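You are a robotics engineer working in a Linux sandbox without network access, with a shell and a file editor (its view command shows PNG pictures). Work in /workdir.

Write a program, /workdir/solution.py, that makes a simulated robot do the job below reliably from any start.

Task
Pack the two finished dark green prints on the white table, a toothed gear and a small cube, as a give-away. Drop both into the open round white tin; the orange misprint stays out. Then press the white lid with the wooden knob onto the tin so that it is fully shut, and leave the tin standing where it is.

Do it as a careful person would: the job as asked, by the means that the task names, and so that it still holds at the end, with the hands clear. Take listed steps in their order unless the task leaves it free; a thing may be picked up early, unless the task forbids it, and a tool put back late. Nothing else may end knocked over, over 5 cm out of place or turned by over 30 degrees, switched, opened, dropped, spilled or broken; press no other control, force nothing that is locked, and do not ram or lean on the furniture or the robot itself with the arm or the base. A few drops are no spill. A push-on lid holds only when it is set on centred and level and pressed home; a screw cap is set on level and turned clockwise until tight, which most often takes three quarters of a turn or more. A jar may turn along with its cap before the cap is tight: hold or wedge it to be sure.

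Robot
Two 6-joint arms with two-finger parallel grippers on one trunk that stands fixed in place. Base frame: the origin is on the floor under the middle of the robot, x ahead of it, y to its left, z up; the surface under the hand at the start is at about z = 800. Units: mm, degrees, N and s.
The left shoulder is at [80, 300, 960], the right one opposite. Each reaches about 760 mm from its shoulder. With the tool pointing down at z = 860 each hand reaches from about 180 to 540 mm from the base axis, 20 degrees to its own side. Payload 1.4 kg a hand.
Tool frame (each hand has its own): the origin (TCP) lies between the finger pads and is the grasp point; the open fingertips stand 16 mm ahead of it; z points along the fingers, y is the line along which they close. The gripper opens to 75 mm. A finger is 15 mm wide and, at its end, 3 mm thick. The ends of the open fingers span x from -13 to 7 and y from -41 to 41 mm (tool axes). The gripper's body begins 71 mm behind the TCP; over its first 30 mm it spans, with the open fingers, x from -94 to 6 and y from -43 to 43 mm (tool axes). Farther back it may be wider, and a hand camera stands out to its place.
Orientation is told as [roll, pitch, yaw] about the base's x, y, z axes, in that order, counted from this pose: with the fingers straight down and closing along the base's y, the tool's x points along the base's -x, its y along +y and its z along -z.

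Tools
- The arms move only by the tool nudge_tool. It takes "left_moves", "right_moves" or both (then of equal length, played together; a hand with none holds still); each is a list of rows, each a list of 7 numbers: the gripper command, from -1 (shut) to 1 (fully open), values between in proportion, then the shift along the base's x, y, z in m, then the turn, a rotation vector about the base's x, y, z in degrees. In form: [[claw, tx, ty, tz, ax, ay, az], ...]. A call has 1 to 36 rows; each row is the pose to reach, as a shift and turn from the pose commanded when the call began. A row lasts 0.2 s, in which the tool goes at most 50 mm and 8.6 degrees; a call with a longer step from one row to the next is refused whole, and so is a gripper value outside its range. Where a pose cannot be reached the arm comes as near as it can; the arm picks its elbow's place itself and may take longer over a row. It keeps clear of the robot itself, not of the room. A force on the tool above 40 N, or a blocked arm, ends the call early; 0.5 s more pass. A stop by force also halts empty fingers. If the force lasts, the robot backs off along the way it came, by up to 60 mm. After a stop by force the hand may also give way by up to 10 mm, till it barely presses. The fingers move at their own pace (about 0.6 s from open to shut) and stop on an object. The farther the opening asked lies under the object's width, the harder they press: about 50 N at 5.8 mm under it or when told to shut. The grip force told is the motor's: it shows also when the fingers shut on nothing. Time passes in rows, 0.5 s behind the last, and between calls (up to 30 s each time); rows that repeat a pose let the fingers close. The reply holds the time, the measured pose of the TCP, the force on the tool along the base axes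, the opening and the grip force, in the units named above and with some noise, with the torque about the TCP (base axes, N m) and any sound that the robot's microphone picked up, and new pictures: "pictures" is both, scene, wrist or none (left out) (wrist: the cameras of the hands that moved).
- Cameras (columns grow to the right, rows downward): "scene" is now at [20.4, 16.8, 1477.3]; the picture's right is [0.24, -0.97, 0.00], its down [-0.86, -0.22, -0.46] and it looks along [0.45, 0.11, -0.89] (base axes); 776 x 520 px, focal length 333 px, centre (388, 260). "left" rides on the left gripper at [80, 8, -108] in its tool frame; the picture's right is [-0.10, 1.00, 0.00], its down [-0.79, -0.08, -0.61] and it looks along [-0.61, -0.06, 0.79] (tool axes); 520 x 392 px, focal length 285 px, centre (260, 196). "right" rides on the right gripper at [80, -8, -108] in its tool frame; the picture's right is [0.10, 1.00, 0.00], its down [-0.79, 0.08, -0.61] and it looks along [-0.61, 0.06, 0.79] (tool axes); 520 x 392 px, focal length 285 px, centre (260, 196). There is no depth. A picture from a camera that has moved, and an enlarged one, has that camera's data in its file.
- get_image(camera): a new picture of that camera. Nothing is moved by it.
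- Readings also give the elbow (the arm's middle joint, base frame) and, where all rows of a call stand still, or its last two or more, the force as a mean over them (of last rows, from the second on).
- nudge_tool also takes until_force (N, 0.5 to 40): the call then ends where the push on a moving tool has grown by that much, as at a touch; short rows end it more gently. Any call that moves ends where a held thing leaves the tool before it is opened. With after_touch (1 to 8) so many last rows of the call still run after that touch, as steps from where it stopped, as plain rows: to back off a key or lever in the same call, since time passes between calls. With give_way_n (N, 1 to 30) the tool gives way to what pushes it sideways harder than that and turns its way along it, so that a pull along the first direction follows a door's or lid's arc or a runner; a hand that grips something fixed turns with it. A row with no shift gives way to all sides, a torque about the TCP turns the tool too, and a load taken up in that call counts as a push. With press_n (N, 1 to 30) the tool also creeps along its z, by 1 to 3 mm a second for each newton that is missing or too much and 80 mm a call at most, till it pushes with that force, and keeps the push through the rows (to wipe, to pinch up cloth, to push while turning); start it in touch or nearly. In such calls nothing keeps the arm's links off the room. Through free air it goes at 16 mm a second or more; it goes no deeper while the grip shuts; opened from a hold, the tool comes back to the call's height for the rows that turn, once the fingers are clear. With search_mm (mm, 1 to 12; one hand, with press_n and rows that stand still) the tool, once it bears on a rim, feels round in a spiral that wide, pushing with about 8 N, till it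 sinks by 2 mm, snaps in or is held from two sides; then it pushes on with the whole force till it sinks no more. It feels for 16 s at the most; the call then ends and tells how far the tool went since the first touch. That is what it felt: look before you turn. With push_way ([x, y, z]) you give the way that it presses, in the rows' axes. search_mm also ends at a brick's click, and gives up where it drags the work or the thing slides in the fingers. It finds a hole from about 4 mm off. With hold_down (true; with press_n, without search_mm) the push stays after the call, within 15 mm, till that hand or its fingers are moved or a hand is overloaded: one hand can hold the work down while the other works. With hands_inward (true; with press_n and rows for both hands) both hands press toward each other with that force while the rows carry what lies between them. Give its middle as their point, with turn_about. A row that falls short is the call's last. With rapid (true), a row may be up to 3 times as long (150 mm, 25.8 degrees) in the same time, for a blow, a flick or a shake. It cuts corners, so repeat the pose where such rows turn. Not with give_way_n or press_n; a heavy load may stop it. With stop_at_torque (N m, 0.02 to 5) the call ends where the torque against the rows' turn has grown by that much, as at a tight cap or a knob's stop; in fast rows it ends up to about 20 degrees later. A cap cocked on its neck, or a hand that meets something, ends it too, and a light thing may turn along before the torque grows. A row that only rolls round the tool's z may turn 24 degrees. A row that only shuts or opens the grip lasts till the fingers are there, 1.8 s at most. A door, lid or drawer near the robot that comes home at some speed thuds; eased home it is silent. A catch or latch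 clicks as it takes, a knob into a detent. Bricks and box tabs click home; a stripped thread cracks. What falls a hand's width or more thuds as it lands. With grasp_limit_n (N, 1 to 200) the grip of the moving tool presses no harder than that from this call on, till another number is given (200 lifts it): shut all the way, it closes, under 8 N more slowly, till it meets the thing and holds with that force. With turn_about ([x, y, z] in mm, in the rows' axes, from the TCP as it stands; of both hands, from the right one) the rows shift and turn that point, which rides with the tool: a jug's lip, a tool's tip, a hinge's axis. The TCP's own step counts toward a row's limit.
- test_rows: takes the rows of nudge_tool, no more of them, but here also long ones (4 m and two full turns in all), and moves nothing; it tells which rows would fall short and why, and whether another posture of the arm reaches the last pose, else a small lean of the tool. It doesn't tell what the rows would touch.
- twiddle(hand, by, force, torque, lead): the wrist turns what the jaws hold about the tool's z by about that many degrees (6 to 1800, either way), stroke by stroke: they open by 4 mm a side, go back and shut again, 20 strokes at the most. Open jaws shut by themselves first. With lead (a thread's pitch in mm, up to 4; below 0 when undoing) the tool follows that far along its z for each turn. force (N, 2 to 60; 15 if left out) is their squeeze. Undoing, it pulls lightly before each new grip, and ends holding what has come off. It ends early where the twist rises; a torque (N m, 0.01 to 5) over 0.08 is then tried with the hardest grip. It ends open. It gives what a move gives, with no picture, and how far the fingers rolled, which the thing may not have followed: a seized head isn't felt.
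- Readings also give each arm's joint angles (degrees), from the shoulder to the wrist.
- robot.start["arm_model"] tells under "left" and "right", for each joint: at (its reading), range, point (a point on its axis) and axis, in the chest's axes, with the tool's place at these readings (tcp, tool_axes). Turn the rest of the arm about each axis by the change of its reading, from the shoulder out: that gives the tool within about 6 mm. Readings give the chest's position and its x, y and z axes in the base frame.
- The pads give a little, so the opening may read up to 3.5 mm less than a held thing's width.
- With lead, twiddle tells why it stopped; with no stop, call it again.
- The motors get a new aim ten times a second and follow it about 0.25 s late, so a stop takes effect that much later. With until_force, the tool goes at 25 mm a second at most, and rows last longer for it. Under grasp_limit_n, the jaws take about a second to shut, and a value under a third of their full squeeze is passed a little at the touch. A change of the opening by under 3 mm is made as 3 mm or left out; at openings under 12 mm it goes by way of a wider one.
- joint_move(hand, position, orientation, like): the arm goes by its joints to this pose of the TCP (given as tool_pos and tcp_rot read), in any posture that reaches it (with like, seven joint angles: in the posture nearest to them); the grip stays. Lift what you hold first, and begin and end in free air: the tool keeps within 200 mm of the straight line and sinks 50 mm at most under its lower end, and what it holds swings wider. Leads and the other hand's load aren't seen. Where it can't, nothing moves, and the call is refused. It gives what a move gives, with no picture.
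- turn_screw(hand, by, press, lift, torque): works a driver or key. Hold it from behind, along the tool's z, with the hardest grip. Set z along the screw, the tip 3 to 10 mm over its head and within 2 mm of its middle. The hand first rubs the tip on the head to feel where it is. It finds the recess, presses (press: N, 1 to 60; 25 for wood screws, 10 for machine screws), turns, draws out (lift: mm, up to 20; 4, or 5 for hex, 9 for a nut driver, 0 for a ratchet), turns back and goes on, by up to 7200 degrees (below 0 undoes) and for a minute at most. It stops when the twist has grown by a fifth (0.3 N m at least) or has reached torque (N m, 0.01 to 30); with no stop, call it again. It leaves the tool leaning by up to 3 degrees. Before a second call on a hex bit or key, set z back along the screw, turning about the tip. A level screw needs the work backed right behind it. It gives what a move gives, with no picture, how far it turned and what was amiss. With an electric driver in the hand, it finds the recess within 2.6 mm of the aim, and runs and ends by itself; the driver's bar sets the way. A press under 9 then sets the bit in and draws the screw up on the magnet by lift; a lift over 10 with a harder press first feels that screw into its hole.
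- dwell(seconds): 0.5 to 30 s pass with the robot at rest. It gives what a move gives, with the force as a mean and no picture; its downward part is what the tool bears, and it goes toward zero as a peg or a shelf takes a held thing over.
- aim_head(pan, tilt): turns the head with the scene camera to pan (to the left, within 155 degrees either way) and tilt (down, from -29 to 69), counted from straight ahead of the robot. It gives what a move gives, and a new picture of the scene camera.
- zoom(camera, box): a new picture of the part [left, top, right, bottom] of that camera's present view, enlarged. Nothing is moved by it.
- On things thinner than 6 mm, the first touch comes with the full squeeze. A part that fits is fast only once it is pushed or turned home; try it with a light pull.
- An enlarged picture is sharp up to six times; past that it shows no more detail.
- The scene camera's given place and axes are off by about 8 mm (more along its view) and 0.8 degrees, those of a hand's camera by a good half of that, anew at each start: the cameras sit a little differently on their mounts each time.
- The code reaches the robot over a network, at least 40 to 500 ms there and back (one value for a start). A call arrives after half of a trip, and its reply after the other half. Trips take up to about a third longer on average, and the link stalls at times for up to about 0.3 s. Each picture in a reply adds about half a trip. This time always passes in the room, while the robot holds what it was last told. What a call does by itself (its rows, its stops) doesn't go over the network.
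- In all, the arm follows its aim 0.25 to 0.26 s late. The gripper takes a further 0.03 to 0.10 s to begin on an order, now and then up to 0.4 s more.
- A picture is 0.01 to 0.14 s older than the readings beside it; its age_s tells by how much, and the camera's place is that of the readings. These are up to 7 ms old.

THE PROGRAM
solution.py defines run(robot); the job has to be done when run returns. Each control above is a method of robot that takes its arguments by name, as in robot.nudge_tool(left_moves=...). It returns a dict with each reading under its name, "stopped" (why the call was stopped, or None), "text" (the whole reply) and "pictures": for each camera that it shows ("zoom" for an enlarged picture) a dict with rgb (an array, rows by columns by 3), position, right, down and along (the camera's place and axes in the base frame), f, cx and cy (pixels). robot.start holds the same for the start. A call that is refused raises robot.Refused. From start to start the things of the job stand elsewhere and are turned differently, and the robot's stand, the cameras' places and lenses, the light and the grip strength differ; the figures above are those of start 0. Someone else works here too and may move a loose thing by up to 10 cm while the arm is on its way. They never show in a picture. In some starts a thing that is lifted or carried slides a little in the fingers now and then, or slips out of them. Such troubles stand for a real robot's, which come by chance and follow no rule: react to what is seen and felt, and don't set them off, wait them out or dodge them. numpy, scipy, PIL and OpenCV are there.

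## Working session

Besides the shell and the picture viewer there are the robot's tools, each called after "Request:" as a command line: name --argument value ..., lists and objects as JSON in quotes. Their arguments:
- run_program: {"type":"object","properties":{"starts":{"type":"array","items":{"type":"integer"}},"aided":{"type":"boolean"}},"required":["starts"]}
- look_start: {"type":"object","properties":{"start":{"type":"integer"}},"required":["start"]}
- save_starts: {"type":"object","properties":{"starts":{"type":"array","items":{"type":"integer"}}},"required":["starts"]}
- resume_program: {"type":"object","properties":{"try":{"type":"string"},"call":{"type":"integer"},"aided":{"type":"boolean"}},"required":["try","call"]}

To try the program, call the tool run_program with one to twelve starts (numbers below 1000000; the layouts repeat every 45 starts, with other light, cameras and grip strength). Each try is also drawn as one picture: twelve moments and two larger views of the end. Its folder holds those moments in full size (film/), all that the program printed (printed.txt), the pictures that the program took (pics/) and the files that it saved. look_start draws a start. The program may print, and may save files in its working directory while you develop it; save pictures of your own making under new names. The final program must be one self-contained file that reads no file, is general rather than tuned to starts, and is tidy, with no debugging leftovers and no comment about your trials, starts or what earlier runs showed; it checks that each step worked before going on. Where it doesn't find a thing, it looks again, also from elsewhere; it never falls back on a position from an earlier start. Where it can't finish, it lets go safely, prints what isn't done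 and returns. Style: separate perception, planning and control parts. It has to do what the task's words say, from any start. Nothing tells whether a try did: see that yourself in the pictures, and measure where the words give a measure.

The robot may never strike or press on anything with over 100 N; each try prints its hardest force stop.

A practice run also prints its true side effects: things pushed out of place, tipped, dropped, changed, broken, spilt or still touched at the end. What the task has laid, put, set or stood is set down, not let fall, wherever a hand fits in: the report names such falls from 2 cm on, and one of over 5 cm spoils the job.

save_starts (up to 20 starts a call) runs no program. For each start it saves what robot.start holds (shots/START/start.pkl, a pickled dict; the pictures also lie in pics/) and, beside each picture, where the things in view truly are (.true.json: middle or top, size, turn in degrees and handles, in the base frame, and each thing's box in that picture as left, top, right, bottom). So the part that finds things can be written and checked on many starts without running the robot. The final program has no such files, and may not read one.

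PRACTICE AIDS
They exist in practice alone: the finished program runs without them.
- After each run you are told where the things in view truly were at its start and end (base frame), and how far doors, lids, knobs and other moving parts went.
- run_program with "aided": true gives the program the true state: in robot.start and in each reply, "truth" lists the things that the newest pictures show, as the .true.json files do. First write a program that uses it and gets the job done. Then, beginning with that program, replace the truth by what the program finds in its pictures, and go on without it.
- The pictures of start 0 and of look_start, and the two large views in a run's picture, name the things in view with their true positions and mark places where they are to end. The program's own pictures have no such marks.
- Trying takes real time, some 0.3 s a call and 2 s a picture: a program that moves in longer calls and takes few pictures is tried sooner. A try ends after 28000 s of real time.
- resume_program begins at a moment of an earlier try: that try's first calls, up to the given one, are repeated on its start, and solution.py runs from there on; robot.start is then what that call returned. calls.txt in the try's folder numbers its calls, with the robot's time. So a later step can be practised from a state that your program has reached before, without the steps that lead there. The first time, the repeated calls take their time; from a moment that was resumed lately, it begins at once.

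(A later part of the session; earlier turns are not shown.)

```bash
cd /workdir && cat build.sh && wc -l src/* dev/* && cat src/a_geometry.py
```

```text
#!/bin/bash
# usage: build.sh [extra files]
cd /workdir; cat src/a_geometry.py <(echo) src/b_perception.py <(echo;echo) src/c_planning.py src/d_control.py "$@" > solution.py; python3 -c "import solution"
      99 src/a_geometry.py
     461 src/b_perception.py
     366 src/c_planning.py
     472 src/d_control.py
    9057 dev/a.png
      39 dev/base.py
      59 dev/fit0.py
      80 dev/hook.py
      26 dev/kin0.py
      24 dev/kin1.py
      20 dev/lagdata.py
      66 dev/lib.py
      16 dev/lidcases.py
      11 dev/m.py
   17786 dev/m0.png
   18061 dev/m1.png
   18091 dev/m2.png
      15 dev/mont.py
      26 dev/probe_align.py
      20 dev/prof.py
      14 dev/t_fing.py
      16 dev/t_lag2.py
      10 dev/t_lag3.py
      18 dev/t_lid.py
      15 dev/t_plan.py
      12 dev/t_prints.py
      16 dev/t_ring.py
       7 dev/t_scene.py
       6 dev/tab.py
      34 dev/tips.py
      11 dev/v_lid.py
       8 dev/v_sight.py
   64962 total
"""Pack the green gear and cube into the round tin and press its lid on.

Units are mm, degrees and N, in the robot's base frame. The head camera maps
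the table. Each reach is then guided by the camera of the hand that makes it,
which places things relative to the fingers and so cancels the arm's errors.
"""
from dataclasses import dataclass
from itertools import permutations, product

import cv2
import numpy as np
from scipy.ndimage import gaussian_filter1d, map_coordinates
from scipy.spatial.transform import Rotation

# =============================================================================
# Geometry
# =============================================================================

UP = np.array([0.0, 0.0, 1.0])
TOOL_DOWN = np.diag([-1.0, 1.0, -1.0])

TABLE_Z = 800.0
WORK_AREA = ((220.0, 800.0), (-430.0, 480.0))

TIN_RADIUS, TIN_HEIGHT = 45.0, 60.0
LID_RADIUS, LID_OVERLAP = 48.0, 14.0
KNOB_RADIUS, KNOB_Z = 10.6, 38.0

MAX_OPENING = 75.0
FINGERTIP_Z = 16.0


def turn(vector):
    """Rotation matrix of a rotation vector in degrees."""
    return Rotation.from_rotvec(np.asarray(vector, float), degrees=True).as_matrix()


def turn_vector(matrix):
    return Rotation.from_matrix(matrix).as_rotvec(degrees=True)


def turn_onto(a, b):
    """The smallest rotation that takes the unit vector a to b."""
    return Rotation.align_vectors([b], [a])[0].as_matrix()


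def angle_between(a, b):
    return np.degrees(np.arccos(np.clip(a @ b, -1.0, 1.0)))


def level_distance(a, b):
    return float(np.hypot(a[0] - b[0], a[1] - b[1]))


class Pose:
    """A position and an orientation."""

    def __init__(self, position=(0.0, 0.0, 0.0), axes=np.eye(3)):
        self.position = np.array(position, float)
        self.axes = np.array(axes, float)

    def __matmul__(self, other):
        return Pose(self.apply(other.position), self.axes @ other.axes)

    @property
    def axis(self):
        return self.axes[:, 2]

    def apply(self, points):
        return np.asarray(points, float) @ self.axes.T + self.position

    def inverse(self):
        return Pose(-self.position @ self.axes, self.axes.T)

    def shifted(self, shift):
        return Pose(self.position + shift, self.axes)

    def stepped(self, step):
        """This pose after a step: three shifts and a turn about its origin."""
        return Pose(self.position + step[:3], turn(step[3:]) @ self.axes)

    def step_to(self, other):
        return np.concatenate([other.position - self.position,
                               turn_vector(other.axes @ self.axes.T)])


def lathe(*profile, count=72):
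    """Points on a round body with the given (radius, height) profile."""
    angles = np.linspace(0, 2 * np.pi, count, endpoint=False)
    return np.array([(r * np.cos(a), r * np.sin(a), z) for r, z in profile for a in angles])


def finger_section(side, opening, back):
    """The corners of a finger's cross-section so far behind its tip, in tool axes."""
    thickness = 3.0 + 0.1 * back + 0.0023 * back ** 2
    return [(x, side * (opening / 2 + y), FINGERTIP_Z - back)
            for x in (7.0, -5.0 - 0.8 * back) for y in (0.0, thickness)]
```

```bash
cd /workdir && cat src/b_perception.py
```

```text
# =============================================================================
# Perception
# =============================================================================

@dataclass
class Part:
    """A convex piece of a thing, and how its outline shows in a picture."""
    points: np.ndarray
    samples: int
    channel: str = "grey"
    outward: int = 0        # sign of the channel's step across the outline; 0: either


def chamfered_block(half_width, height, chamfer):
    """The corners of a square block whose upright edges are cut off."""
    return np.array([(sx * x, sy * y, z) for sx, sy, z in product((-1, 1), (-1, 1), (0, height))
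                     for x, y in permutations((half_width, half_width - chamfer))])


TIN_RIM = Part(lathe((TIN_RADIUS - 0.3, TIN_HEIGHT)), 70)
TIN_BODY = Part(lathe((TIN_RADIUS, 0), (TIN_RADIUS, TIN_HEIGHT)), 110)
LID_BODY = Part(lathe((47.3, 0), (LID_RADIUS, 1), (47.3, 15.5), (46, 18.5), (43, 21), (6, 28)), 130)
LID_KNOB = Part(lathe((8, 34), (10, 36), (KNOB_RADIUS, KNOB_Z), (10.2, 40.5), (8.6, 42.6),
                      (5, 44), count=36), 36, "wood", -1)
SHAPES = {
    "tin": [TIN_RIM, TIN_BODY],
    "lid": [LID_BODY, LID_KNOB],
    "gear": [Part(lathe((16.0, 0), (16.0, 10.3)), 40, "bold", 1),        # the teeth's tips
             Part(lathe((11.15, 11)), 30, "bold", -1),                   # the pale ring on top
             Part(lathe((9.6, 11)), 30, "bold", 1)],
    "cube": [Part(chamfered_block(11.0, 19.3, 2.0), 80, "bold", 1)],
}
LEAST_SUPPORT = {"tin": 0.4, "lid": 0.35, "gear": 0.25, "cube": 0.25}
FINGER_END = ((14.2, -4.3, 2.45), (-8.4, -22.5, 6.6))    # z, x of the far edge, thickness


class Camera:
    """The pinhole camera of a picture; `mount` corrects its told pose."""

    def __init__(self, picture, mount=Pose()):
        axes = np.column_stack([picture[key] for key in ("right", "down", "along")])
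        self.pose = Pose(picture["position"], Rotation.from_matrix(axes).as_matrix()) @ mount
        self.f = picture["f"]
        self.centre = np.array([picture["cx"], picture["cy"]])
        self.size = np.array(picture["rgb"].shape[1::-1])

    def project(self, points):
        local = (np.asarray(points) - self.pose.position) @ self.pose.axes
        return self.centre + self.f * local[..., :2] / np.maximum(local[..., 2:], 1.0)

    def ray(self, pixel):
        direction = self.pose.axes @ [*((pixel - self.centre) / self.f), 1.0]
        return direction / np.linalg.norm(direction)

    def at_height(self, pixel, z):
        ray = self.ray(pixel)
        return self.pose.position + ray * (z - self.pose.position[2]) / min(ray[2], -1e-3)

    def scale(self, point):
        """Pixels per mm at a point."""
        return self.f / max((point - self.pose.position) @ self.pose.axis, 1.0)

    def box(self, point, radius):
        """The part of the picture, in its own proportions, that shows a ball round a point."""
        half = self.size * np.clip(radius * self.scale(point) / self.size[1], 1 / 12, 1 / 2)
        middle = np.clip(self.project(point), half, self.size - half)
        return [round(edge) for edge in (*(middle - half), *(middle + half))]


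class View(Camera):
    """A white-balanced picture, and the parts of it that are hidden."""

    def __init__(self, picture, mount=Pose()):
        super().__init__(picture, mount)
        rgb = cv2.GaussianBlur(picture["rgb"].astype(np.float32), (0, 0), 0.7)
        whiteness = rgb.min(axis=2)
        self.colour = rgb / (np.median(rgb[whiteness >= np.percentile(whiteness, 70)], axis=0) + 1)
        red, _, blue = cv2.split(self.colour)
        grey = np.log(self.colour.mean(axis=2) + 0.1)
        self.channels = {"grey": grey,
                         "bold": 0.3 * grey,          # here only strong edges count
                         "wood": (red - blue) / (red + blue + 0.1)}
        self.hidden = np.zeros(whiteness.shape, np.uint8)

    def sample(self, image, pixels, order=1):
        return map_coordinates(image, [pixels[..., 1] - 0.5, pixels[..., 0] - 0.5],
                               order=order, mode="nearest")

    def shows(self, pixels):
        inside = ((pixels > 2) & (pixels < self.size - 2)).all(axis=-1)
        return inside & (self.sample(self.hidden, pixels, order=0) == 0)

    def cover(self, points, margin=0.0):
        """Mask of the convex body with these points, grown by a margin in mm."""
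        mask = np.zeros_like(self.hidden)
        hull = cv2.convexHull(np.clip(self.project(points), -5000, 5000).astype(np.int32))
        cv2.fillConvexPoly(mask, hull, 1)
        width = int(min(2 * margin * self.scale(points.mean(axis=0)), 60))
        if width > 0:
            cv2.polylines(mask, [hull], True, 1, width)
        return mask

    def hide(self, points, margin=1.5):
        self.hidden |= self.cover(points, margin)

    def hide_gripper(self, tool, opening):
        for side in (-1, 1):
            self.hide(tool.apply(finger_section(side, opening, 0) + finger_section(side, opening, 75)))
        self.hide(tool.apply(list(product((6, -94), (-70, 70), (-58, -90)))))


# --- Fitting a known shape to the edges in a picture --------------------------

@dataclass
class Sighting:
    """A fitted thing: its pose (origin in the middle of its foot) and how well it fits."""
    kind: str
    pose: Pose
    support: float          # share of the visible outline that lies on edges
    visible: float          # share of the outline that is in sight


def outline(view, part, pose):
    """Evenly spaced points on a part's outline, and its outward normals in the picture."""
    points = pose.apply(part.points)
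    order = cv2.convexHull(view.project(points).astype(np.float32), returnPoints=False)[:, 0]
    points = points[np.append(order, order[0])]
    sides = np.diff(view.project(points), axis=0)
    lengths = np.linalg.norm(sides, axis=1) + 1e-9
    run = np.concatenate([[0], np.cumsum(lengths)])
    stations = (np.arange(part.samples) + 0.5) * run[-1] / part.samples
    side = np.searchsorted(run, stations) - 1
    share = ((stations - run[side]) / lengths[side])[:, None]
    normals = sides[side, ::-1] * [1, -1] / lengths[side, None]
    return points[side] * (1 - share) + points[side + 1] * share, normals


def edges_across(view, part, pixels, normals, reach, keep=4):
    """Offsets and weights (0 to 1) of the strongest edges along each normal."""
    offsets = np.arange(-reach - 2, reach + 2.01, 0.5)
    across = pixels[:, None] + normals[:, None] * offsets[:, None]
    along = normals[:, None, ::-1] * [1, -1]
    image = view.channels[part.channel]
    profile = np.mean([view.sample(image, across + along * k) for k in (-2, -1, 0, 1, 2)], axis=0)
    slope = 2 * gaussian_filter1d(profile, 1.5, axis=1, order=1, mode="nearest")
    slope = np.abs(slope) if part.outward == 0 else slope * part.outward
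    before, here, after = slope[:, :-2], slope[:, 1:-1], slope[:, 2:]
    peaks = np.where((here > before) & (here >= after) & view.shows(across[:, 1:-1]),
                     np.maximum(here, 0), 0)
    best = np.argsort(-peaks, axis=1)[:, :keep]
    fine = 0.25 * (before - after) / np.minimum(before - 2 * here + after, -1e-9)
    strength = np.take_along_axis(peaks, best, axis=1)
    position = np.take_along_axis(offsets[1:-1] + np.clip(fine, -0.5, 0.5), best, axis=1)
    return position, strength ** 1.5 / (strength ** 1.5 + 0.014 ** 1.5)


def edge_constraints(view, shape, pose, reach):
    """For each visible outline point: how it moves with a step of the pose, and edges near it."""
    moves, offsets, weights = [], [], []
    for part in shape:
        points, normals = outline(view, part, pose)
        seen = view.shows(view.project(points))
        points, normals = points[seen], normals[seen]
        pixels = view.project(points)
        arms = np.radians(points - pose.position)
        steps = list(np.eye(3)) + [np.cross(axis, arms) for axis in np.eye(3)]
        moves.append(np.column_stack([((view.project(points + 0.01 * step) - pixels) * normals)
                                      .sum(axis=1) / 0.01 for step in steps]))
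        found = edges_across(view, part, pixels, normals, reach)
        offsets.append(found[0])
        weights.append(found[1])
    return np.vstack(moves), np.vstack(offsets), np.vstack(weights)


def best_step(moves, offsets, weights, drift, tolerance):
    """The step that lays most of an outline on edges, by random sampling and reweighting.

    Steps are counted in standard deviations of the prior, from which the pose
    has already drifted by `drift`. Returns the step and each point's match.
    """
    rng = np.random.default_rng(0)
    count, prior = len(moves), np.eye(6) * tolerance ** 2

    def match(steps):
        misses = offsets - (steps @ moves.T)[..., None]
        return weights * np.exp(-0.5 * (misses / tolerance) ** 2)

    def merit(steps):
        return match(steps).max(axis=-1).sum(axis=-1) - 0.5 * ((steps + drift) ** 2).sum(axis=-1)

    def solve(rows, targets, trust):
        weighted = np.swapaxes(rows * trust[..., None], -1, -2)
        return np.linalg.solve(weighted @ rows + prior,
                               weighted @ targets[..., None] - (prior @ drift)[:, None])[..., 0]

    chances = (weights ** 3).ravel() + 1e-9
    picks = rng.choice(chances.size, (800, 6), p=chances / chances.sum())
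    steps = solve(moves[picks // weights.shape[1]], offsets.ravel()[picks], np.ones(picks.shape))
    steps = np.vstack([steps[np.argsort(-merit(steps))[:24]], np.zeros(6)])
    for _ in range(8):
        matches = match(steps)
        steps = solve(moves[None], offsets[np.arange(count), matches.argmax(axis=-1)],
                      matches.max(axis=-1))
    step = steps[np.argmax(merit(steps))]
    return step, match(step).max(axis=-1)


def fit(view, kind, prior, spread, start=None, reach=5.0, shape=None):
    """Fit a shape's outline to the picture.

    `spread` is the uncertainty of the prior pose (three shifts, three turns);
    edges are sought up to `reach` mm from the outline at the start pose.
    """
    shape, pose = shape or SHAPES[kind], start or prior
    spread = np.asarray(spread, float)
    scale = view.scale(pose.position)
    tolerance = max(0.8, 0.35 * scale)
    for millimetres, slack in ((reach, 2.0), (reach / 2, 1.4), (1.5, 1.0)):
        moves, offsets, weights = edge_constraints(view, shape, pose,
                                                   int(np.clip(millimetres * scale, 3, 60)))
        if len(moves) < 15:
            return Sighting(kind, pose, 0.0, 0.0)
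        step, matches = best_step(moves * spread, offsets, weights,
                                  prior.step_to(pose) / spread, slack * tolerance)
        pose = pose.stepped(step * spread)
    return Sighting(kind, pose, float(matches.mean()),
                    len(moves) / sum(part.samples for part in shape))


def best_of(sightings):
    return max(sightings, key=lambda seen: seen.support * np.sqrt(seen.visible), default=None)


# --- Colour blobs ---------------------------------------------------------------

@dataclass
class Blob:
    mask: np.ndarray
    pixel: np.ndarray
    area: int


def blobs(view, mask):
    mask = cv2.morphologyEx((mask & (view.hidden == 0)).astype(np.uint8), cv2.MORPH_CLOSE,
                            np.ones((3, 3), np.uint8))
    count, labels, stats, centres = cv2.connectedComponentsWithStats(mask)
    largest = 1 + np.argsort(-stats[1:, cv2.CC_STAT_AREA])[:30]
    return [Blob(labels == k, centres[k] + 0.5, stats[k, cv2.CC_STAT_AREA]) for k in largest]


def green_blobs(view):
    red, green, blue = cv2.split(view.colour)
    return blobs(view, ((green - red) / (green + red + 0.1) > 0.14) & (blue < 1.08 * green))


def wood_blobs(view):
    red, green, _ = cv2.split(view.colour)
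    return blobs(view, (view.channels["wood"] > 0.17) & (green > 0.5 * red) & (green < 0.92 * red))


def orange_blobs(view):
    red, green, _ = cv2.split(view.colour)
    return blobs(view, (view.channels["wood"] > 0.35) & (green < 0.48 * red))


def placed_blobs(view, found, z, areas):
    """The blobs with a plausible area (mm squared) if they lie at height z, with their places."""
    places = [(blob, view.at_height(blob.pixel, z)) for blob in found]
    return [(blob, place) for blob, place in places
            if areas[0] < blob.area / view.scale(place) ** 2 < areas[1]]


def blobs_near(view, found, point, distance):
    return [blob for blob, place in placed_blobs(view, found, point[2], (100, 1600))
            if level_distance(place, point) < distance]


def in_work_area(place):
    return all(low < value < high for value, (low, high) in zip(place, WORK_AREA))


# --- The things -----------------------------------------------------------------

def fit_print(view, blob, kind, prior, spread):
    """Fit a gear or a cube, starting from a green blob on it."""
    height = 0.75 * SHAPES[kind][0].points[:, 2].max()
    place = view.at_height(blob.pixel, prior.position[2] + height) - prior.axis * height
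    starts = [Pose(place, prior.axes @ turn(UP * yaw))
              for yaw in ((-30, -15, 0, 15, 30, 45) if kind == "cube" else (0,))]
    return best_of([fit(view, kind, Pose(prior.position, start.axes), spread, start, reach=7.0)
                    for start in starts])


def fit_lid(view, knob, prior, spread):
    """Fit the lid, starting from the blob of its knob."""
    eye, ray = view.pose.position, view.ray(knob.pixel)
    distance = np.linalg.norm(view.at_height(knob.pixel, prior.apply(UP * KNOB_Z)[2]) - eye)
    starts = [Pose(eye + ray * (distance + k * spread[2]) - prior.axis * KNOB_Z, prior.axes)
              for k in ((-2, 0, 2) if spread[2] > 3 else (0,))]
    return best_of([fit(view, "lid", prior, spread, start, reach=6.0) for start in starts])


def rim_places(view, pose, shifts, count):
    """The few shifts of the tin's pose that best lay its rim on edges.

    The far half of the rim is dark on its inner side; below the near half is the white wall.
    """
    scale = view.scale(pose.position)
    grey = cv2.GaussianBlur(view.channels["grey"], (0, 0), 1.5 * scale)
    slope_v, slope_u = np.gradient(grey * scale)
    points, normals = (values[::2] for values in outline(view, TIN_RIM, pose))
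    toward = view.pose.position - pose.position
    near = (points - pose.position)[:, :2] @ toward[:2] > 0
    pixels = view.project(points + shifts[:, None])
    rise = (view.sample(slope_u, pixels, order=0) * normals[:, 0]
            + view.sample(slope_v, pixels, order=0) * normals[:, 1])
    merit = (np.clip(np.where(near, np.abs(rise), rise), 0, 0.04) * view.shows(pixels)).sum(axis=1)
    wall = view.project(points[near] - UP * TIN_HEIGHT / 3 + shifts[:, None])
    whiteness = view.sample(view.colour.min(axis=2), wall, order=0)
    merit *= 1 - ((whiteness < 0.25) & view.shows(wall)).mean(axis=1)
    places = []
    for _ in range(count):
        best = shifts[np.argmax(merit)]
        places.append(pose.shifted(best))
        merit[np.linalg.norm(shifts - best, axis=1) < 18] = -1
    return places


def grid(xs, ys, zs=(0.0,)):
    return np.stack(np.meshgrid(xs, ys, zs), axis=-1).reshape(-1, 3)


def fit_tin(view, prior, spread):
    """Find the tin within about three standard deviations of its prior pose."""
    around = np.arange(-3, 3.01, min(0.2, 3.5 / spread[0])) * spread[0]
    sight_line = view.ray(view.project(prior.position))
    shifts = grid(around, around, (-20.0, 0.0, 20.0)) @ turn_onto(UP, sight_line).T
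    return best_of([fit(view, "tin", prior, spread, start)
                    for start in rim_places(view, prior, shifts, 3)])


def sight(view, kind, prior, spread):
    """Find a thing within about three standard deviations of a pose; None if it is not there."""
    if kind == "tin":
        seen = fit_tin(view, prior, spread)
    elif kind == "lid":
        seen = best_of([fit_lid(view, knob, prior, spread)
                        for knob in blobs_near(view, wood_blobs(view), prior.apply(UP * KNOB_Z),
                                               3 * spread[0] + 10)])
    else:
        seen = best_of([fit_print(view, blob, kind, prior, spread)
                        for blob in blobs_near(view, green_blobs(view), prior.apply(UP * 8),
                                               3 * spread[0] + 10)])
    return seen if seen and seen.support > LEAST_SUPPORT[kind] else None


def camera_mount(picture, tool, opening):
    """The correction to a hand camera's told pose that lays the fingertips on their image.

    Returns None where the fingertips do not stand out from their background.
    """
    view = View(picture)
    shape = [Part(np.array([(x, side * (opening / 2 + y), z - FINGERTIP_Z)
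                            for z, back, thickness in FINGER_END
                            for x in (6.8, back) for y in (0.0, thickness)]), 60, "grey", 1)
             for side in (-1, 1)]
    tips = tool @ Pose(UP * FINGERTIP_Z)
    seen = fit(view, "fingers", tips, [4, 4, 4, 0.5, 0.5, 0.5], reach=14.0, shape=shape)
    if seen.support < 0.5:
        return None
    return view.pose.inverse() @ tips @ seen.pose.inverse() @ view.pose


# --- The lid over the tin -------------------------------------------------------

def over_rim(lid, tin):
    """The lid's pose in a level frame in the middle of the tin's rim."""
    rim = Pose(tin.apply(UP * TIN_HEIGHT), turn_onto(UP, tin.axis))
    return rim.inverse() @ lid


def triangulate(offsets, sight_lines):
    """The offset that best agrees with several views, each sure only across its line of sight."""
    weights = [np.eye(3) - 0.99 * np.outer(line, line) for line in sight_lines]
    return np.linalg.solve(sum(weights), sum(w @ offset for w, offset in zip(weights, offsets)))


# --- The whole table ------------------------------------------------------------

ON_TABLE = (6, 6, 5, 1, 1, 1)
ON_TIN = (6, 6, 6, 4, 4, 1)
ANY_YAW = (8, 8, 3, 1, 1, 30)


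def on_table(view, seen):
    """A sighting slid along its line of sight until it stands upright on the table."""
    place = view.at_height(view.project(seen.pose.position), TABLE_Z)
    upright = turn_onto(seen.pose.axis, UP) @ seen.pose.axes
    return Sighting(seen.kind, Pose(place, upright), seen.support, seen.visible)


def find_tin(view):
    (x0, x1), (y0, y1) = WORK_AREA
    middle = Pose(((x0 + x1) / 2, (y0 + y1) / 2, TABLE_Z))
    shifts = grid(np.arange(x0, x1, 4), np.arange(y0, y1, 4), [TABLE_Z]) - middle.position
    seen = best_of([fit(view, "tin", place, ON_TABLE) for place in rim_places(view, middle, shifts, 6)])
    return on_table(view, seen) if seen.support > 0.5 and seen.visible > 0.5 else None


def find_lid(view):
    """The lid, which lies on the table or else on top of the tin."""
    knobs = placed_blobs(view, wood_blobs(view), TABLE_Z + KNOB_Z, (120, 1000))
    seen = best_of([fit_lid(view, knob, Pose(view.at_height(knob.pixel, z + KNOB_Z) - UP * KNOB_Z), spread)
                    for knob, place in knobs if in_work_area(place)
                    for z, spread in ((TABLE_Z, ON_TABLE), (TABLE_Z + 53, ON_TIN))])
    if seen is None or seen.support < LEAST_SUPPORT["lid"]:
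        return None
    return seen if on_tin(seen.pose) else on_table(view, seen)


def on_tin(lid):
    return lid.position[2] > TABLE_Z + TIN_HEIGHT / 2


def find_tin_under(view, lid):
    view.hide(lid.apply(LID_BODY.points))
    seen = fit(view, "tin", Pose((*lid.position[:2], TABLE_Z)), (15, 15, 5, 1, 1, 1), reach=30.0)
    return on_table(view, seen) if seen.support > LEAST_SUPPORT["tin"] else None


def green_places(view):
    """Where there is something green on the table, of about a print's size."""
    found = placed_blobs(view, green_blobs(view), TABLE_Z + 10, (25, 1600))
    return [place for _, place in found if in_work_area(place)]


def identify_print(view, place):
    """Tell whether the green thing at a place is the gear or the cube, and how it lies."""
    found = placed_blobs(view, green_blobs(view), TABLE_Z + 10, (25, 1600))
    found = [blob for blob, at in found if level_distance(at, place) < 25]
    if not found:
        return None
    prior = Pose((*place[:2], TABLE_Z))
    seen = best_of([fit_print(view, found[0], kind, prior, ANY_YAW) for kind in ("gear", "cube")])
    return on_table(view, seen) if seen.support > 0.25 else None


def find_clutter(view):
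    """Misprints and the cloth's hem, as upright cylinders: x, y, radius, top."""
    clutter = [(*place[:2], 17.0, TABLE_Z + 16)
               for _, place in placed_blobs(view, orange_blobs(view), TABLE_Z + 8, (60, 1500))]
    red, green, blue = cv2.split(view.colour)
    cloth = blobs(view, (view.channels["wood"] < -0.15) & (blue > 1.2 * green) & (blue > 0.2))
    for blob, place in placed_blobs(view, cloth, TABLE_Z, (3000, np.inf)):
        hem = max(cv2.findContours(blob.mask.astype(np.uint8), cv2.RETR_EXTERNAL,
                                   cv2.CHAIN_APPROX_NONE)[0], key=len)[:, 0]
        clutter += [(*view.at_height(pixel, TABLE_Z + 3)[:2], 3.0, TABLE_Z + 6)
                    for pixel in hem[::max(1, int(14 * view.scale(place)))]]
    return [thing for thing in clutter if in_work_area(thing)]
```

```bash
cd /workdir && cat src/c_planning.py
```

```text
# =============================================================================
# Planning
# =============================================================================

SHOULDERS = {"left": np.array([60.0, 300.0, 960.0]), "right": np.array([60.0, -300.0, 960.0])}
SHOULDER_OFFSET, UPPER_ARM, FOREARM, WRIST_LINK = 20.0, 264.0, 252.2, 74.0
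WRIST_IN_TOOL = np.array([-44.0, 0.0, -166.3])
# Joints: swing, shoulder, elbow, wrist pitch, wrist yaw, roll.
JOINT_LOW = np.array([-120.0, -80.0, 0.0, -164.0, -88.0, -118.0])
JOINT_HIGH = np.array([120.0, 117.0, 161.0, 11.7, 88.0, 118.0])

TRAVEL_Z = TABLE_Z + TIN_HEIGHT + 22          # hands and what they carry travel above this
PAD_POINT = np.array([0.0, 0.0, 10.0])        # the spot between the pads that takes a thing
HAND_CAMERA = np.array([80.0, 0.0, -108.0])
LOW_CORNER = np.array([7.0, 0.0, FINGERTIP_Z])
ROW_TIME = 0.2
RELAY_COST = 300.0                            # of setting a thing down for another grip
LEANS = (10, 15, 20, 25, 30, 35, 40, 44, 48, 52, 55)


@dataclass
class Kind:
    """How a thing is gripped, and the room that it takes."""
    radius: float
    height: float
    tip_height: float = 0.0     # of the fingertips over its foot, when gripped
    opening: float = 0.0        # of the fingers, as they come down round it
    widths: tuple = ()          # the openings at which they can be holding it


KINDS = {
    "gear": Kind(16.5, 11.0, 2.5, 52.0, (24.0, 35.0)),
    "cube": Kind(15.0, 20.0, 4.0, 46.0, (16.0, 31.0)),
    "lid": Kind(LID_RADIUS, 44.0, 29.5, 46.0, (15.0, 23.0)),
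    "tin": Kind(TIN_RADIUS + 0.5, TIN_HEIGHT),
}


def attitude(heading, lean):
    """Tool axes with the fingers closing level, leaning out by `lean` toward `heading`."""
    return turn(UP * heading) @ turn([0, -lean, 0]) @ TOOL_DOWN


def bearing(side, place):
    return np.degrees(np.arctan2(*(place - SHOULDERS[side])[1::-1]))


def inverse_kinematics(side, pose):
    """The joint angles for a tool pose, and the reach (mm) that is left to spare."""
    wrist = pose.apply(WRIST_IN_TOOL) - SHOULDERS[side]
    swing = np.arctan2(wrist[1], wrist[0])
    pitch, yaw, roll = Rotation.from_matrix(
        turn(-UP * np.degrees(swing)) @ pose.axes @ TOOL_DOWN).as_euler("YXZ")
    out = np.hypot(*wrist[:2]) - SHOULDER_OFFSET + WRIST_LINK * np.sin(pitch)
    up = wrist[2] + WRIST_LINK * np.cos(pitch)
    span = np.hypot(out, up)
    elbow = np.arccos(np.clip((span ** 2 - UPPER_ARM ** 2 - FOREARM ** 2)
                              / (2 * UPPER_ARM * FOREARM), -1, 1))
    rise = np.arctan2(up, out) + np.arctan2(FOREARM * np.sin(elbow),
                                            UPPER_ARM + FOREARM * np.cos(elbow))
    joints = np.degrees([swing, np.pi / 2 - rise, elbow, rise - elbow + pitch, yaw, roll])
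    return joints, UPPER_ARM + FOREARM - span


def forward_kinematics(side, joints):
    swing, shoulder, elbow, wrist_pitch, yaw, roll = np.radians(joints)
    rise = np.pi / 2 - shoulder
    pitch = wrist_pitch - rise + elbow
    out = (SHOULDER_OFFSET + UPPER_ARM * np.cos(rise) + FOREARM * np.cos(rise - elbow)
           - WRIST_LINK * np.sin(pitch))
    up = UPPER_ARM * np.sin(rise) + FOREARM * np.sin(rise - elbow) - WRIST_LINK * np.cos(pitch)
    plane = turn(UP * joints[0])
    axes = plane @ Rotation.from_euler("YXZ", [pitch, yaw, roll]).as_matrix() @ TOOL_DOWN
    return Pose(SHOULDERS[side] + plane @ [out, 0, up] - axes @ WRIST_IN_TOOL, axes)


def reach_margin(side, pose):
    """Roughly how far (mm) the tool could move before the arm meets a limit."""
    joints, spare = inverse_kinematics(side, pose)
    return min(spare, 2.0 * np.minimum(joints - JOINT_LOW, JOINT_HIGH - joints).min())


def finger_points(opening):
    """Points all over the two fingers, in tool axes."""
    sections = np.array([finger_section(side, opening, back)
                         for side in (-1, 1) for back in range(0, 77, 4)])
    return np.vstack([sections[:, :2] * (1 - share) + sections[:, 2:] * share
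                      for share in (0.0, 0.25, 0.5, 0.75, 1.0)]).reshape(-1, 3)


BODY_POINTS = np.vstack([grid((6, -19, -44, -69, -94), (-62, -31, 0, 31, 62), (-65,)),
                         grid((68, 97), (-22, 0, 22), (-98, -128))])     # gripper and camera


def hand_points(opening):
    return np.vstack([finger_points(opening), BODY_POINTS])


class Layout:
    """Where things stand: their poses by kind, and the clutter as rows of x, y, radius, top."""

    def __init__(self, things, clutter):
        self.things = things
        self.clutter = np.reshape(clutter, (-1, 4))

    def shifted(self, shift):
        return Layout({kind: pose.shifted(shift) for kind, pose in self.things.items()},
                      self.clutter + np.insert(shift, 2, 0.0))

    def obstacles(self, but=None):
        """Everything as upright cylinders, in rows like the clutter's."""
        rows = [self.clutter]
        for kind, pose in self.things.items():
            x, y, z = pose.position
            if kind == "lid" != but:
                rows += [(x, y, LID_RADIUS, z + 24), (x, y, KNOB_RADIUS, z + KINDS[kind].height)]
            elif kind != but:
                rows.append((x, y, KINDS[kind].radius, z + KINDS[kind].height))
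        return np.vstack(rows)


def clearance(points, obstacles):
    """The least distance from the points to the cylinders; below zero where they cut in."""
    points = points.reshape(-1, 3)
    points = points[points[:, 2] < obstacles[:, 3].max(initial=0) + 30]
    beside = np.linalg.norm(points[:, None, :2] - obstacles[:, :2], axis=2) - obstacles[:, 2]
    above = points[:, 2:] - obstacles[:, 3]
    outside = np.hypot(np.maximum(beside, 0), np.maximum(above, 0))
    return (outside + np.minimum(np.maximum(beside, above), 0)).min(initial=30.0)


def in_sight(tool, point, obstacles):
    """Whether the hand's camera has a free view of a point and of a print's width round it."""
    line = np.linspace(tool.apply(HAND_CAMERA), point, 30)
    return clearance(line, obstacles[obstacles[:, 3] > point[2] + 20]) > 14


def shortfall(value, wanted):
    return max(0.0, wanted - value)


def cheapest(options, judge):
    """The best of (cost, option) pairs, where `judge` adds a cost or rules an option out."""
    best, least = None, np.inf
    for cost, option in sorted(options, key=lambda pair: pair[0]):
        if cost >= least:
            break
        verdict = judge(option)
        if verdict is not None and cost + verdict[0] < least:
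            least, best = cost + verdict[0], verdict[1]
    return best, least


def lean_cost(lean):
    return 0.25 * abs(lean - 20) + 0.5 * shortfall(40, lean)


@dataclass
class Reach:
    """A tool pose to work at, and the pose at travelling height from which to come down."""
    side: str
    heading: float
    lean: float
    pose: Pose
    hover: Pose


def hover_over(pose, lean, below=0.0):
    """The pose above a working pose, drawn back a little where the tool leans far out."""
    lowest = min(pose.apply(hand_points(0))[:, 2].min(), pose.apply(LOW_CORNER)[2] - below)
    rise = max(TRAVEL_Z - lowest, 35.0)
    forward = -pose.axes[:, 0] * [1, 1, 0]
    return pose.shifted(rise * (UP - forward / np.linalg.norm(forward) * 0.012 * max(lean - 20, 0)))


def grip_pose(kind, thing, heading, lean, short=0.0):
    """The tool pose with a thing between the ends of the pads, `short` mm short of its middle."""
    axes = attitude(heading, lean)
    pad = axes @ PAD_POINT + turn(UP * heading) @ [short, 0, 0]
    upright = Pose((-pad[0], -pad[1], KINDS[kind].tip_height - (axes @ LOW_CORNER)[2]), axes)
    return Pose(thing.position, turn_onto(UP, thing.axis)) @ upright


def plan_grip(side, kind, thing, obstacles, leans=LEANS, like=None):
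    """The best way for one arm to take a thing, and its cost; `like` is a reach to keep to."""
    straight = bearing(side, thing.position)
    faces = np.degrees(np.arctan2(thing.axes[1, 0], thing.axes[0, 0]))
    headings = [*(straight + np.arange(-100, 101, 10))]
    if kind == "cube":
        headings += [*(straight + (faces - straight) % 90 + np.array([-180, -90, 0, 90]))]
    if like:
        headings.append(like.heading)
    options = []
    for heading, lean, short in product(headings, leans, (0.0,) if kind == "lid" else (0.0, 5.0)):
        cost = lean_cost(lean) + 0.06 * abs(heading - straight) + 1.5 * short
        if kind == "cube":
            cost += 0.012 * ((heading - faces + 45) % 90 - 45) ** 2
        if like and (heading, lean) != (like.heading, like.lean):
            cost += 3 + 0.05 * abs(heading - like.heading)
        options.append((cost, (heading, lean, short)))
    hand = hand_points(KINDS[kind].opening)

    def judge(option):
        pose = grip_pose(kind, thing, *option)
        if reach_margin(side, pose) < 2:
            return None
        hover = hover_over(pose, option[1], below=KINDS[kind].tip_height)
        margin = min(reach_margin(side, pose), reach_margin(side, hover))
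        headroom = ((pose.apply(BODY_POINTS) - thing.position) @ thing.axis).min()
        if margin < 2 or headroom < -2:
            return None
        way = np.linspace(0, 1, 6)[:, None, None] * (hover.position - pose.position)
        room = clearance(pose.apply(hand) + way, obstacles)
        if room < -3:
            return None
        blind = sum(not in_sight(tool, thing.apply(UP * 10), obstacles)
                    for tool in (hover, pose.shifted(UP * 20)))
        return (0.02 * shortfall(margin, 35) ** 2 + 0.15 * shortfall(room, 18) ** 2
                + 0.1 * shortfall(headroom, 14) ** 2 + 8 * blind,
                Reach(side, *option[:2], pose, hover))

    return cheapest(options, judge)


def plan_drop(side, tin, opening, deepest, obstacles, like=None):
    """How to hold a print as deep in the tin as the fingers fit at the opening that frees it."""
    straight = bearing(side, tin.position)
    attitudes = ([(like.heading, like.lean)] if like
                 else product(straight + np.array([0, -25, 25, -50, 50]), LEANS))
    options = [(lean_cost(lean) + 0.06 * abs(heading - straight) + 0.6 * (deepest - depth),
                (heading, lean, depth))
               for (heading, lean), depth in product(attitudes, np.arange(deepest, 11, -2))]
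    hand = hand_points(opening)

    def judge(option):
        heading, lean, depth = option
        axes = attitude(heading, lean)
        points = hand @ axes.T
        height = TIN_HEIGHT - depth - (axes @ LOW_CORNER)[2]
        sunk = points[(points[:, 2] + height < TIN_HEIGHT + 2)
                      & (np.linalg.norm(hand, axis=1) < 100)]
        middle, radius = cv2.minEnclosingCircle(sunk[:, :2].astype(np.float32))
        if radius > TIN_RADIUS - 6:
            return None
        pose = (Pose(tin.position, turn_onto(UP, tin.axis))
                @ Pose((-middle[0], -middle[1], height), axes))
        hover = hover_over(pose, lean, below=5.0)
        margin = min(reach_margin(side, pose), reach_margin(side, hover))
        room = clearance(pose.apply(BODY_POINTS), obstacles)
        if margin < 2 or room < 4:
            return None
        return (0.02 * shortfall(margin, 35) ** 2 + 0.1 * shortfall(room, 15) ** 2,
                Reach(side, heading, lean, pose, hover))

    return cheapest(options, judge)


def plan_placing(side, held, goal, obstacles=np.zeros((0, 4))):
    """How to stand a thing that is at `held` in the tool on a goal pose, turned as suits the arm."""
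    up = held.axis
    lean = np.degrees(np.arctan2(-up[0], -up[2]))
    straight = bearing(side, goal.position)

    def judge(heading):
        axes = attitude(heading, lean)
        axes = turn_onto(axes @ up, goal.axis) @ axes
        pose = Pose(goal.position - axes @ held.position, axes)
        hover = pose.shifted(UP * max(TRAVEL_Z - goal.position[2], 28))
        margin = min(reach_margin(side, pose), reach_margin(side, hover))
        room = clearance(pose.apply(hand_points(50)), obstacles)
        if margin < 2 or room < 4:
            return None
        return (0.02 * shortfall(margin, 35) ** 2 + 0.1 * shortfall(room, 15) ** 2,
                Reach(side, heading, lean, pose, hover))

    return cheapest([(0.06 * abs(offset), straight + offset) for offset in range(-40, 41, 20)], judge)


def plan_print(kind, layout):
    """The grip on a print with which its arm can best go on to the tin."""
    obstacles = layout.obstacles(but=kind)
    plans = []
    for side in SHOULDERS:
        grip, cost = plan_grip(side, kind, layout.things[kind], obstacles)
        if grip:
            onward = plan_drop(side, layout.things["tin"], 40, 46, obstacles)[1]
            plans.append((cost + min(onward, RELAY_COST), grip))
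    return min(plans, key=lambda plan: plan[0], default=(np.inf, None))[1]


def plan_lid(layout):
    """The grip on the lid with which its arm can best go on to the tin."""
    lid, tin = layout.things["lid"], layout.things["tin"]
    rim = tin.shifted(tin.axis * TIN_HEIGHT)
    plans = []
    for side, lean in product(SHOULDERS, LEANS):
        grip, cost = plan_grip(side, "lid", lid, layout.obstacles(but="lid"), (lean,))
        if grip:
            onward = plan_placing(side, grip.pose.inverse() @ lid, rim)[1]
            plans.append((cost + min(onward, RELAY_COST), grip))
    return min(plans, key=lambda plan: plan[0], default=(np.inf, None))[1]


def plan_taking(kind, layout):
    """The grip to begin with. A thing may be nearer than the head camera has it."""
    inward = -layout.things[kind].position * [1, 1, 0]
    for nearer in (0, 15, 30):
        guess = layout.shifted(inward / np.linalg.norm(inward) * nearer)
        grip = plan_lid(guess) if kind == "lid" else plan_print(kind, guess)
        if grip:
            return grip
    return None


def plan_setting_down(side, kind, held, layout):
    """How to stand a held thing on a free spot, if possible one that both arms reach."""
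    obstacles = layout.obstacles()
    spots = grid(np.arange(320, 521, 25), np.arange(-300, 301, 25), [TABLE_Z])
    room = (np.linalg.norm(spots[:, None, :2] - obstacles[:, :2], axis=2)
            - obstacles[:, 2]).min(axis=1, initial=200) - KINDS[kind].radius

    def judge(spot):
        reach, cost = plan_placing(side, held, Pose(spot), obstacles)
        return reach and (cost, reach)

    return cheapest([(0.1 * level_distance(spot, (420, 0)) + shortfall(free, 70), spot)
                     for spot, free in zip(spots, room) if free > 30], judge)[0]


def parking_pose(side):
    """Where a hand waits, clear of the head camera's view of the table."""
    outward = np.sign(SHOULDERS[side][1])
    return Pose((320.0, 420.0 * outward, 950.0), attitude(20 * outward, 15))


def plan_watch(side, point, across):
    """A pose from whose camera a point shows below the fingers, seen across a heading."""
    inward = -np.sign(SHOULDERS[side][1])

    def judge(option):
        heading, distance = option
        axes = attitude(heading, 52)
        eye = point + distance * turn(UP * heading) @ turn([0, 20, 0]) @ [-1, 0, 0]
        pose = Pose(eye - axes @ HAND_CAMERA, axes)
        margin = min(reach_margin(side, pose), pose.apply(WRIST_IN_TOOL)[0] - 230)
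        return (0.02 * shortfall(margin, 35) ** 2, pose) if margin > 5 else None

    return cheapest([(0.3 * abs(abs(heading - across) - 90) + 0.05 * distance, (heading, distance))
                     for heading in inward * np.arange(35, 111, 5)
                     for distance in range(400, 651, 50)], judge)[0]


def path(side, start, goal, speed):
    """Poses a row apart that ease from start to goal, swinging round the shoulder."""
    pivot = Pose(SHOULDERS[side])

    def swung(pose, angle):
        return pivot @ Pose(axes=turn(UP * angle)) @ pivot.inverse() @ pose

    swing = bearing(side, goal.position) - bearing(side, start.position)
    step = start.step_to(swung(goal, -swing))
    whole = start.step_to(goal)
    length = max(np.linalg.norm(whole[:3]), 5.5 * np.linalg.norm(whole[3:]))
    count = int(min(2 + np.pi / 2 * length / (speed * ROW_TIME), 34))
    shares = (1 - np.cos(np.linspace(0, np.pi, count + 1)[1:])) / 2
    return [swung(start.stepped(step * share), swing * share) for share in shares]
```

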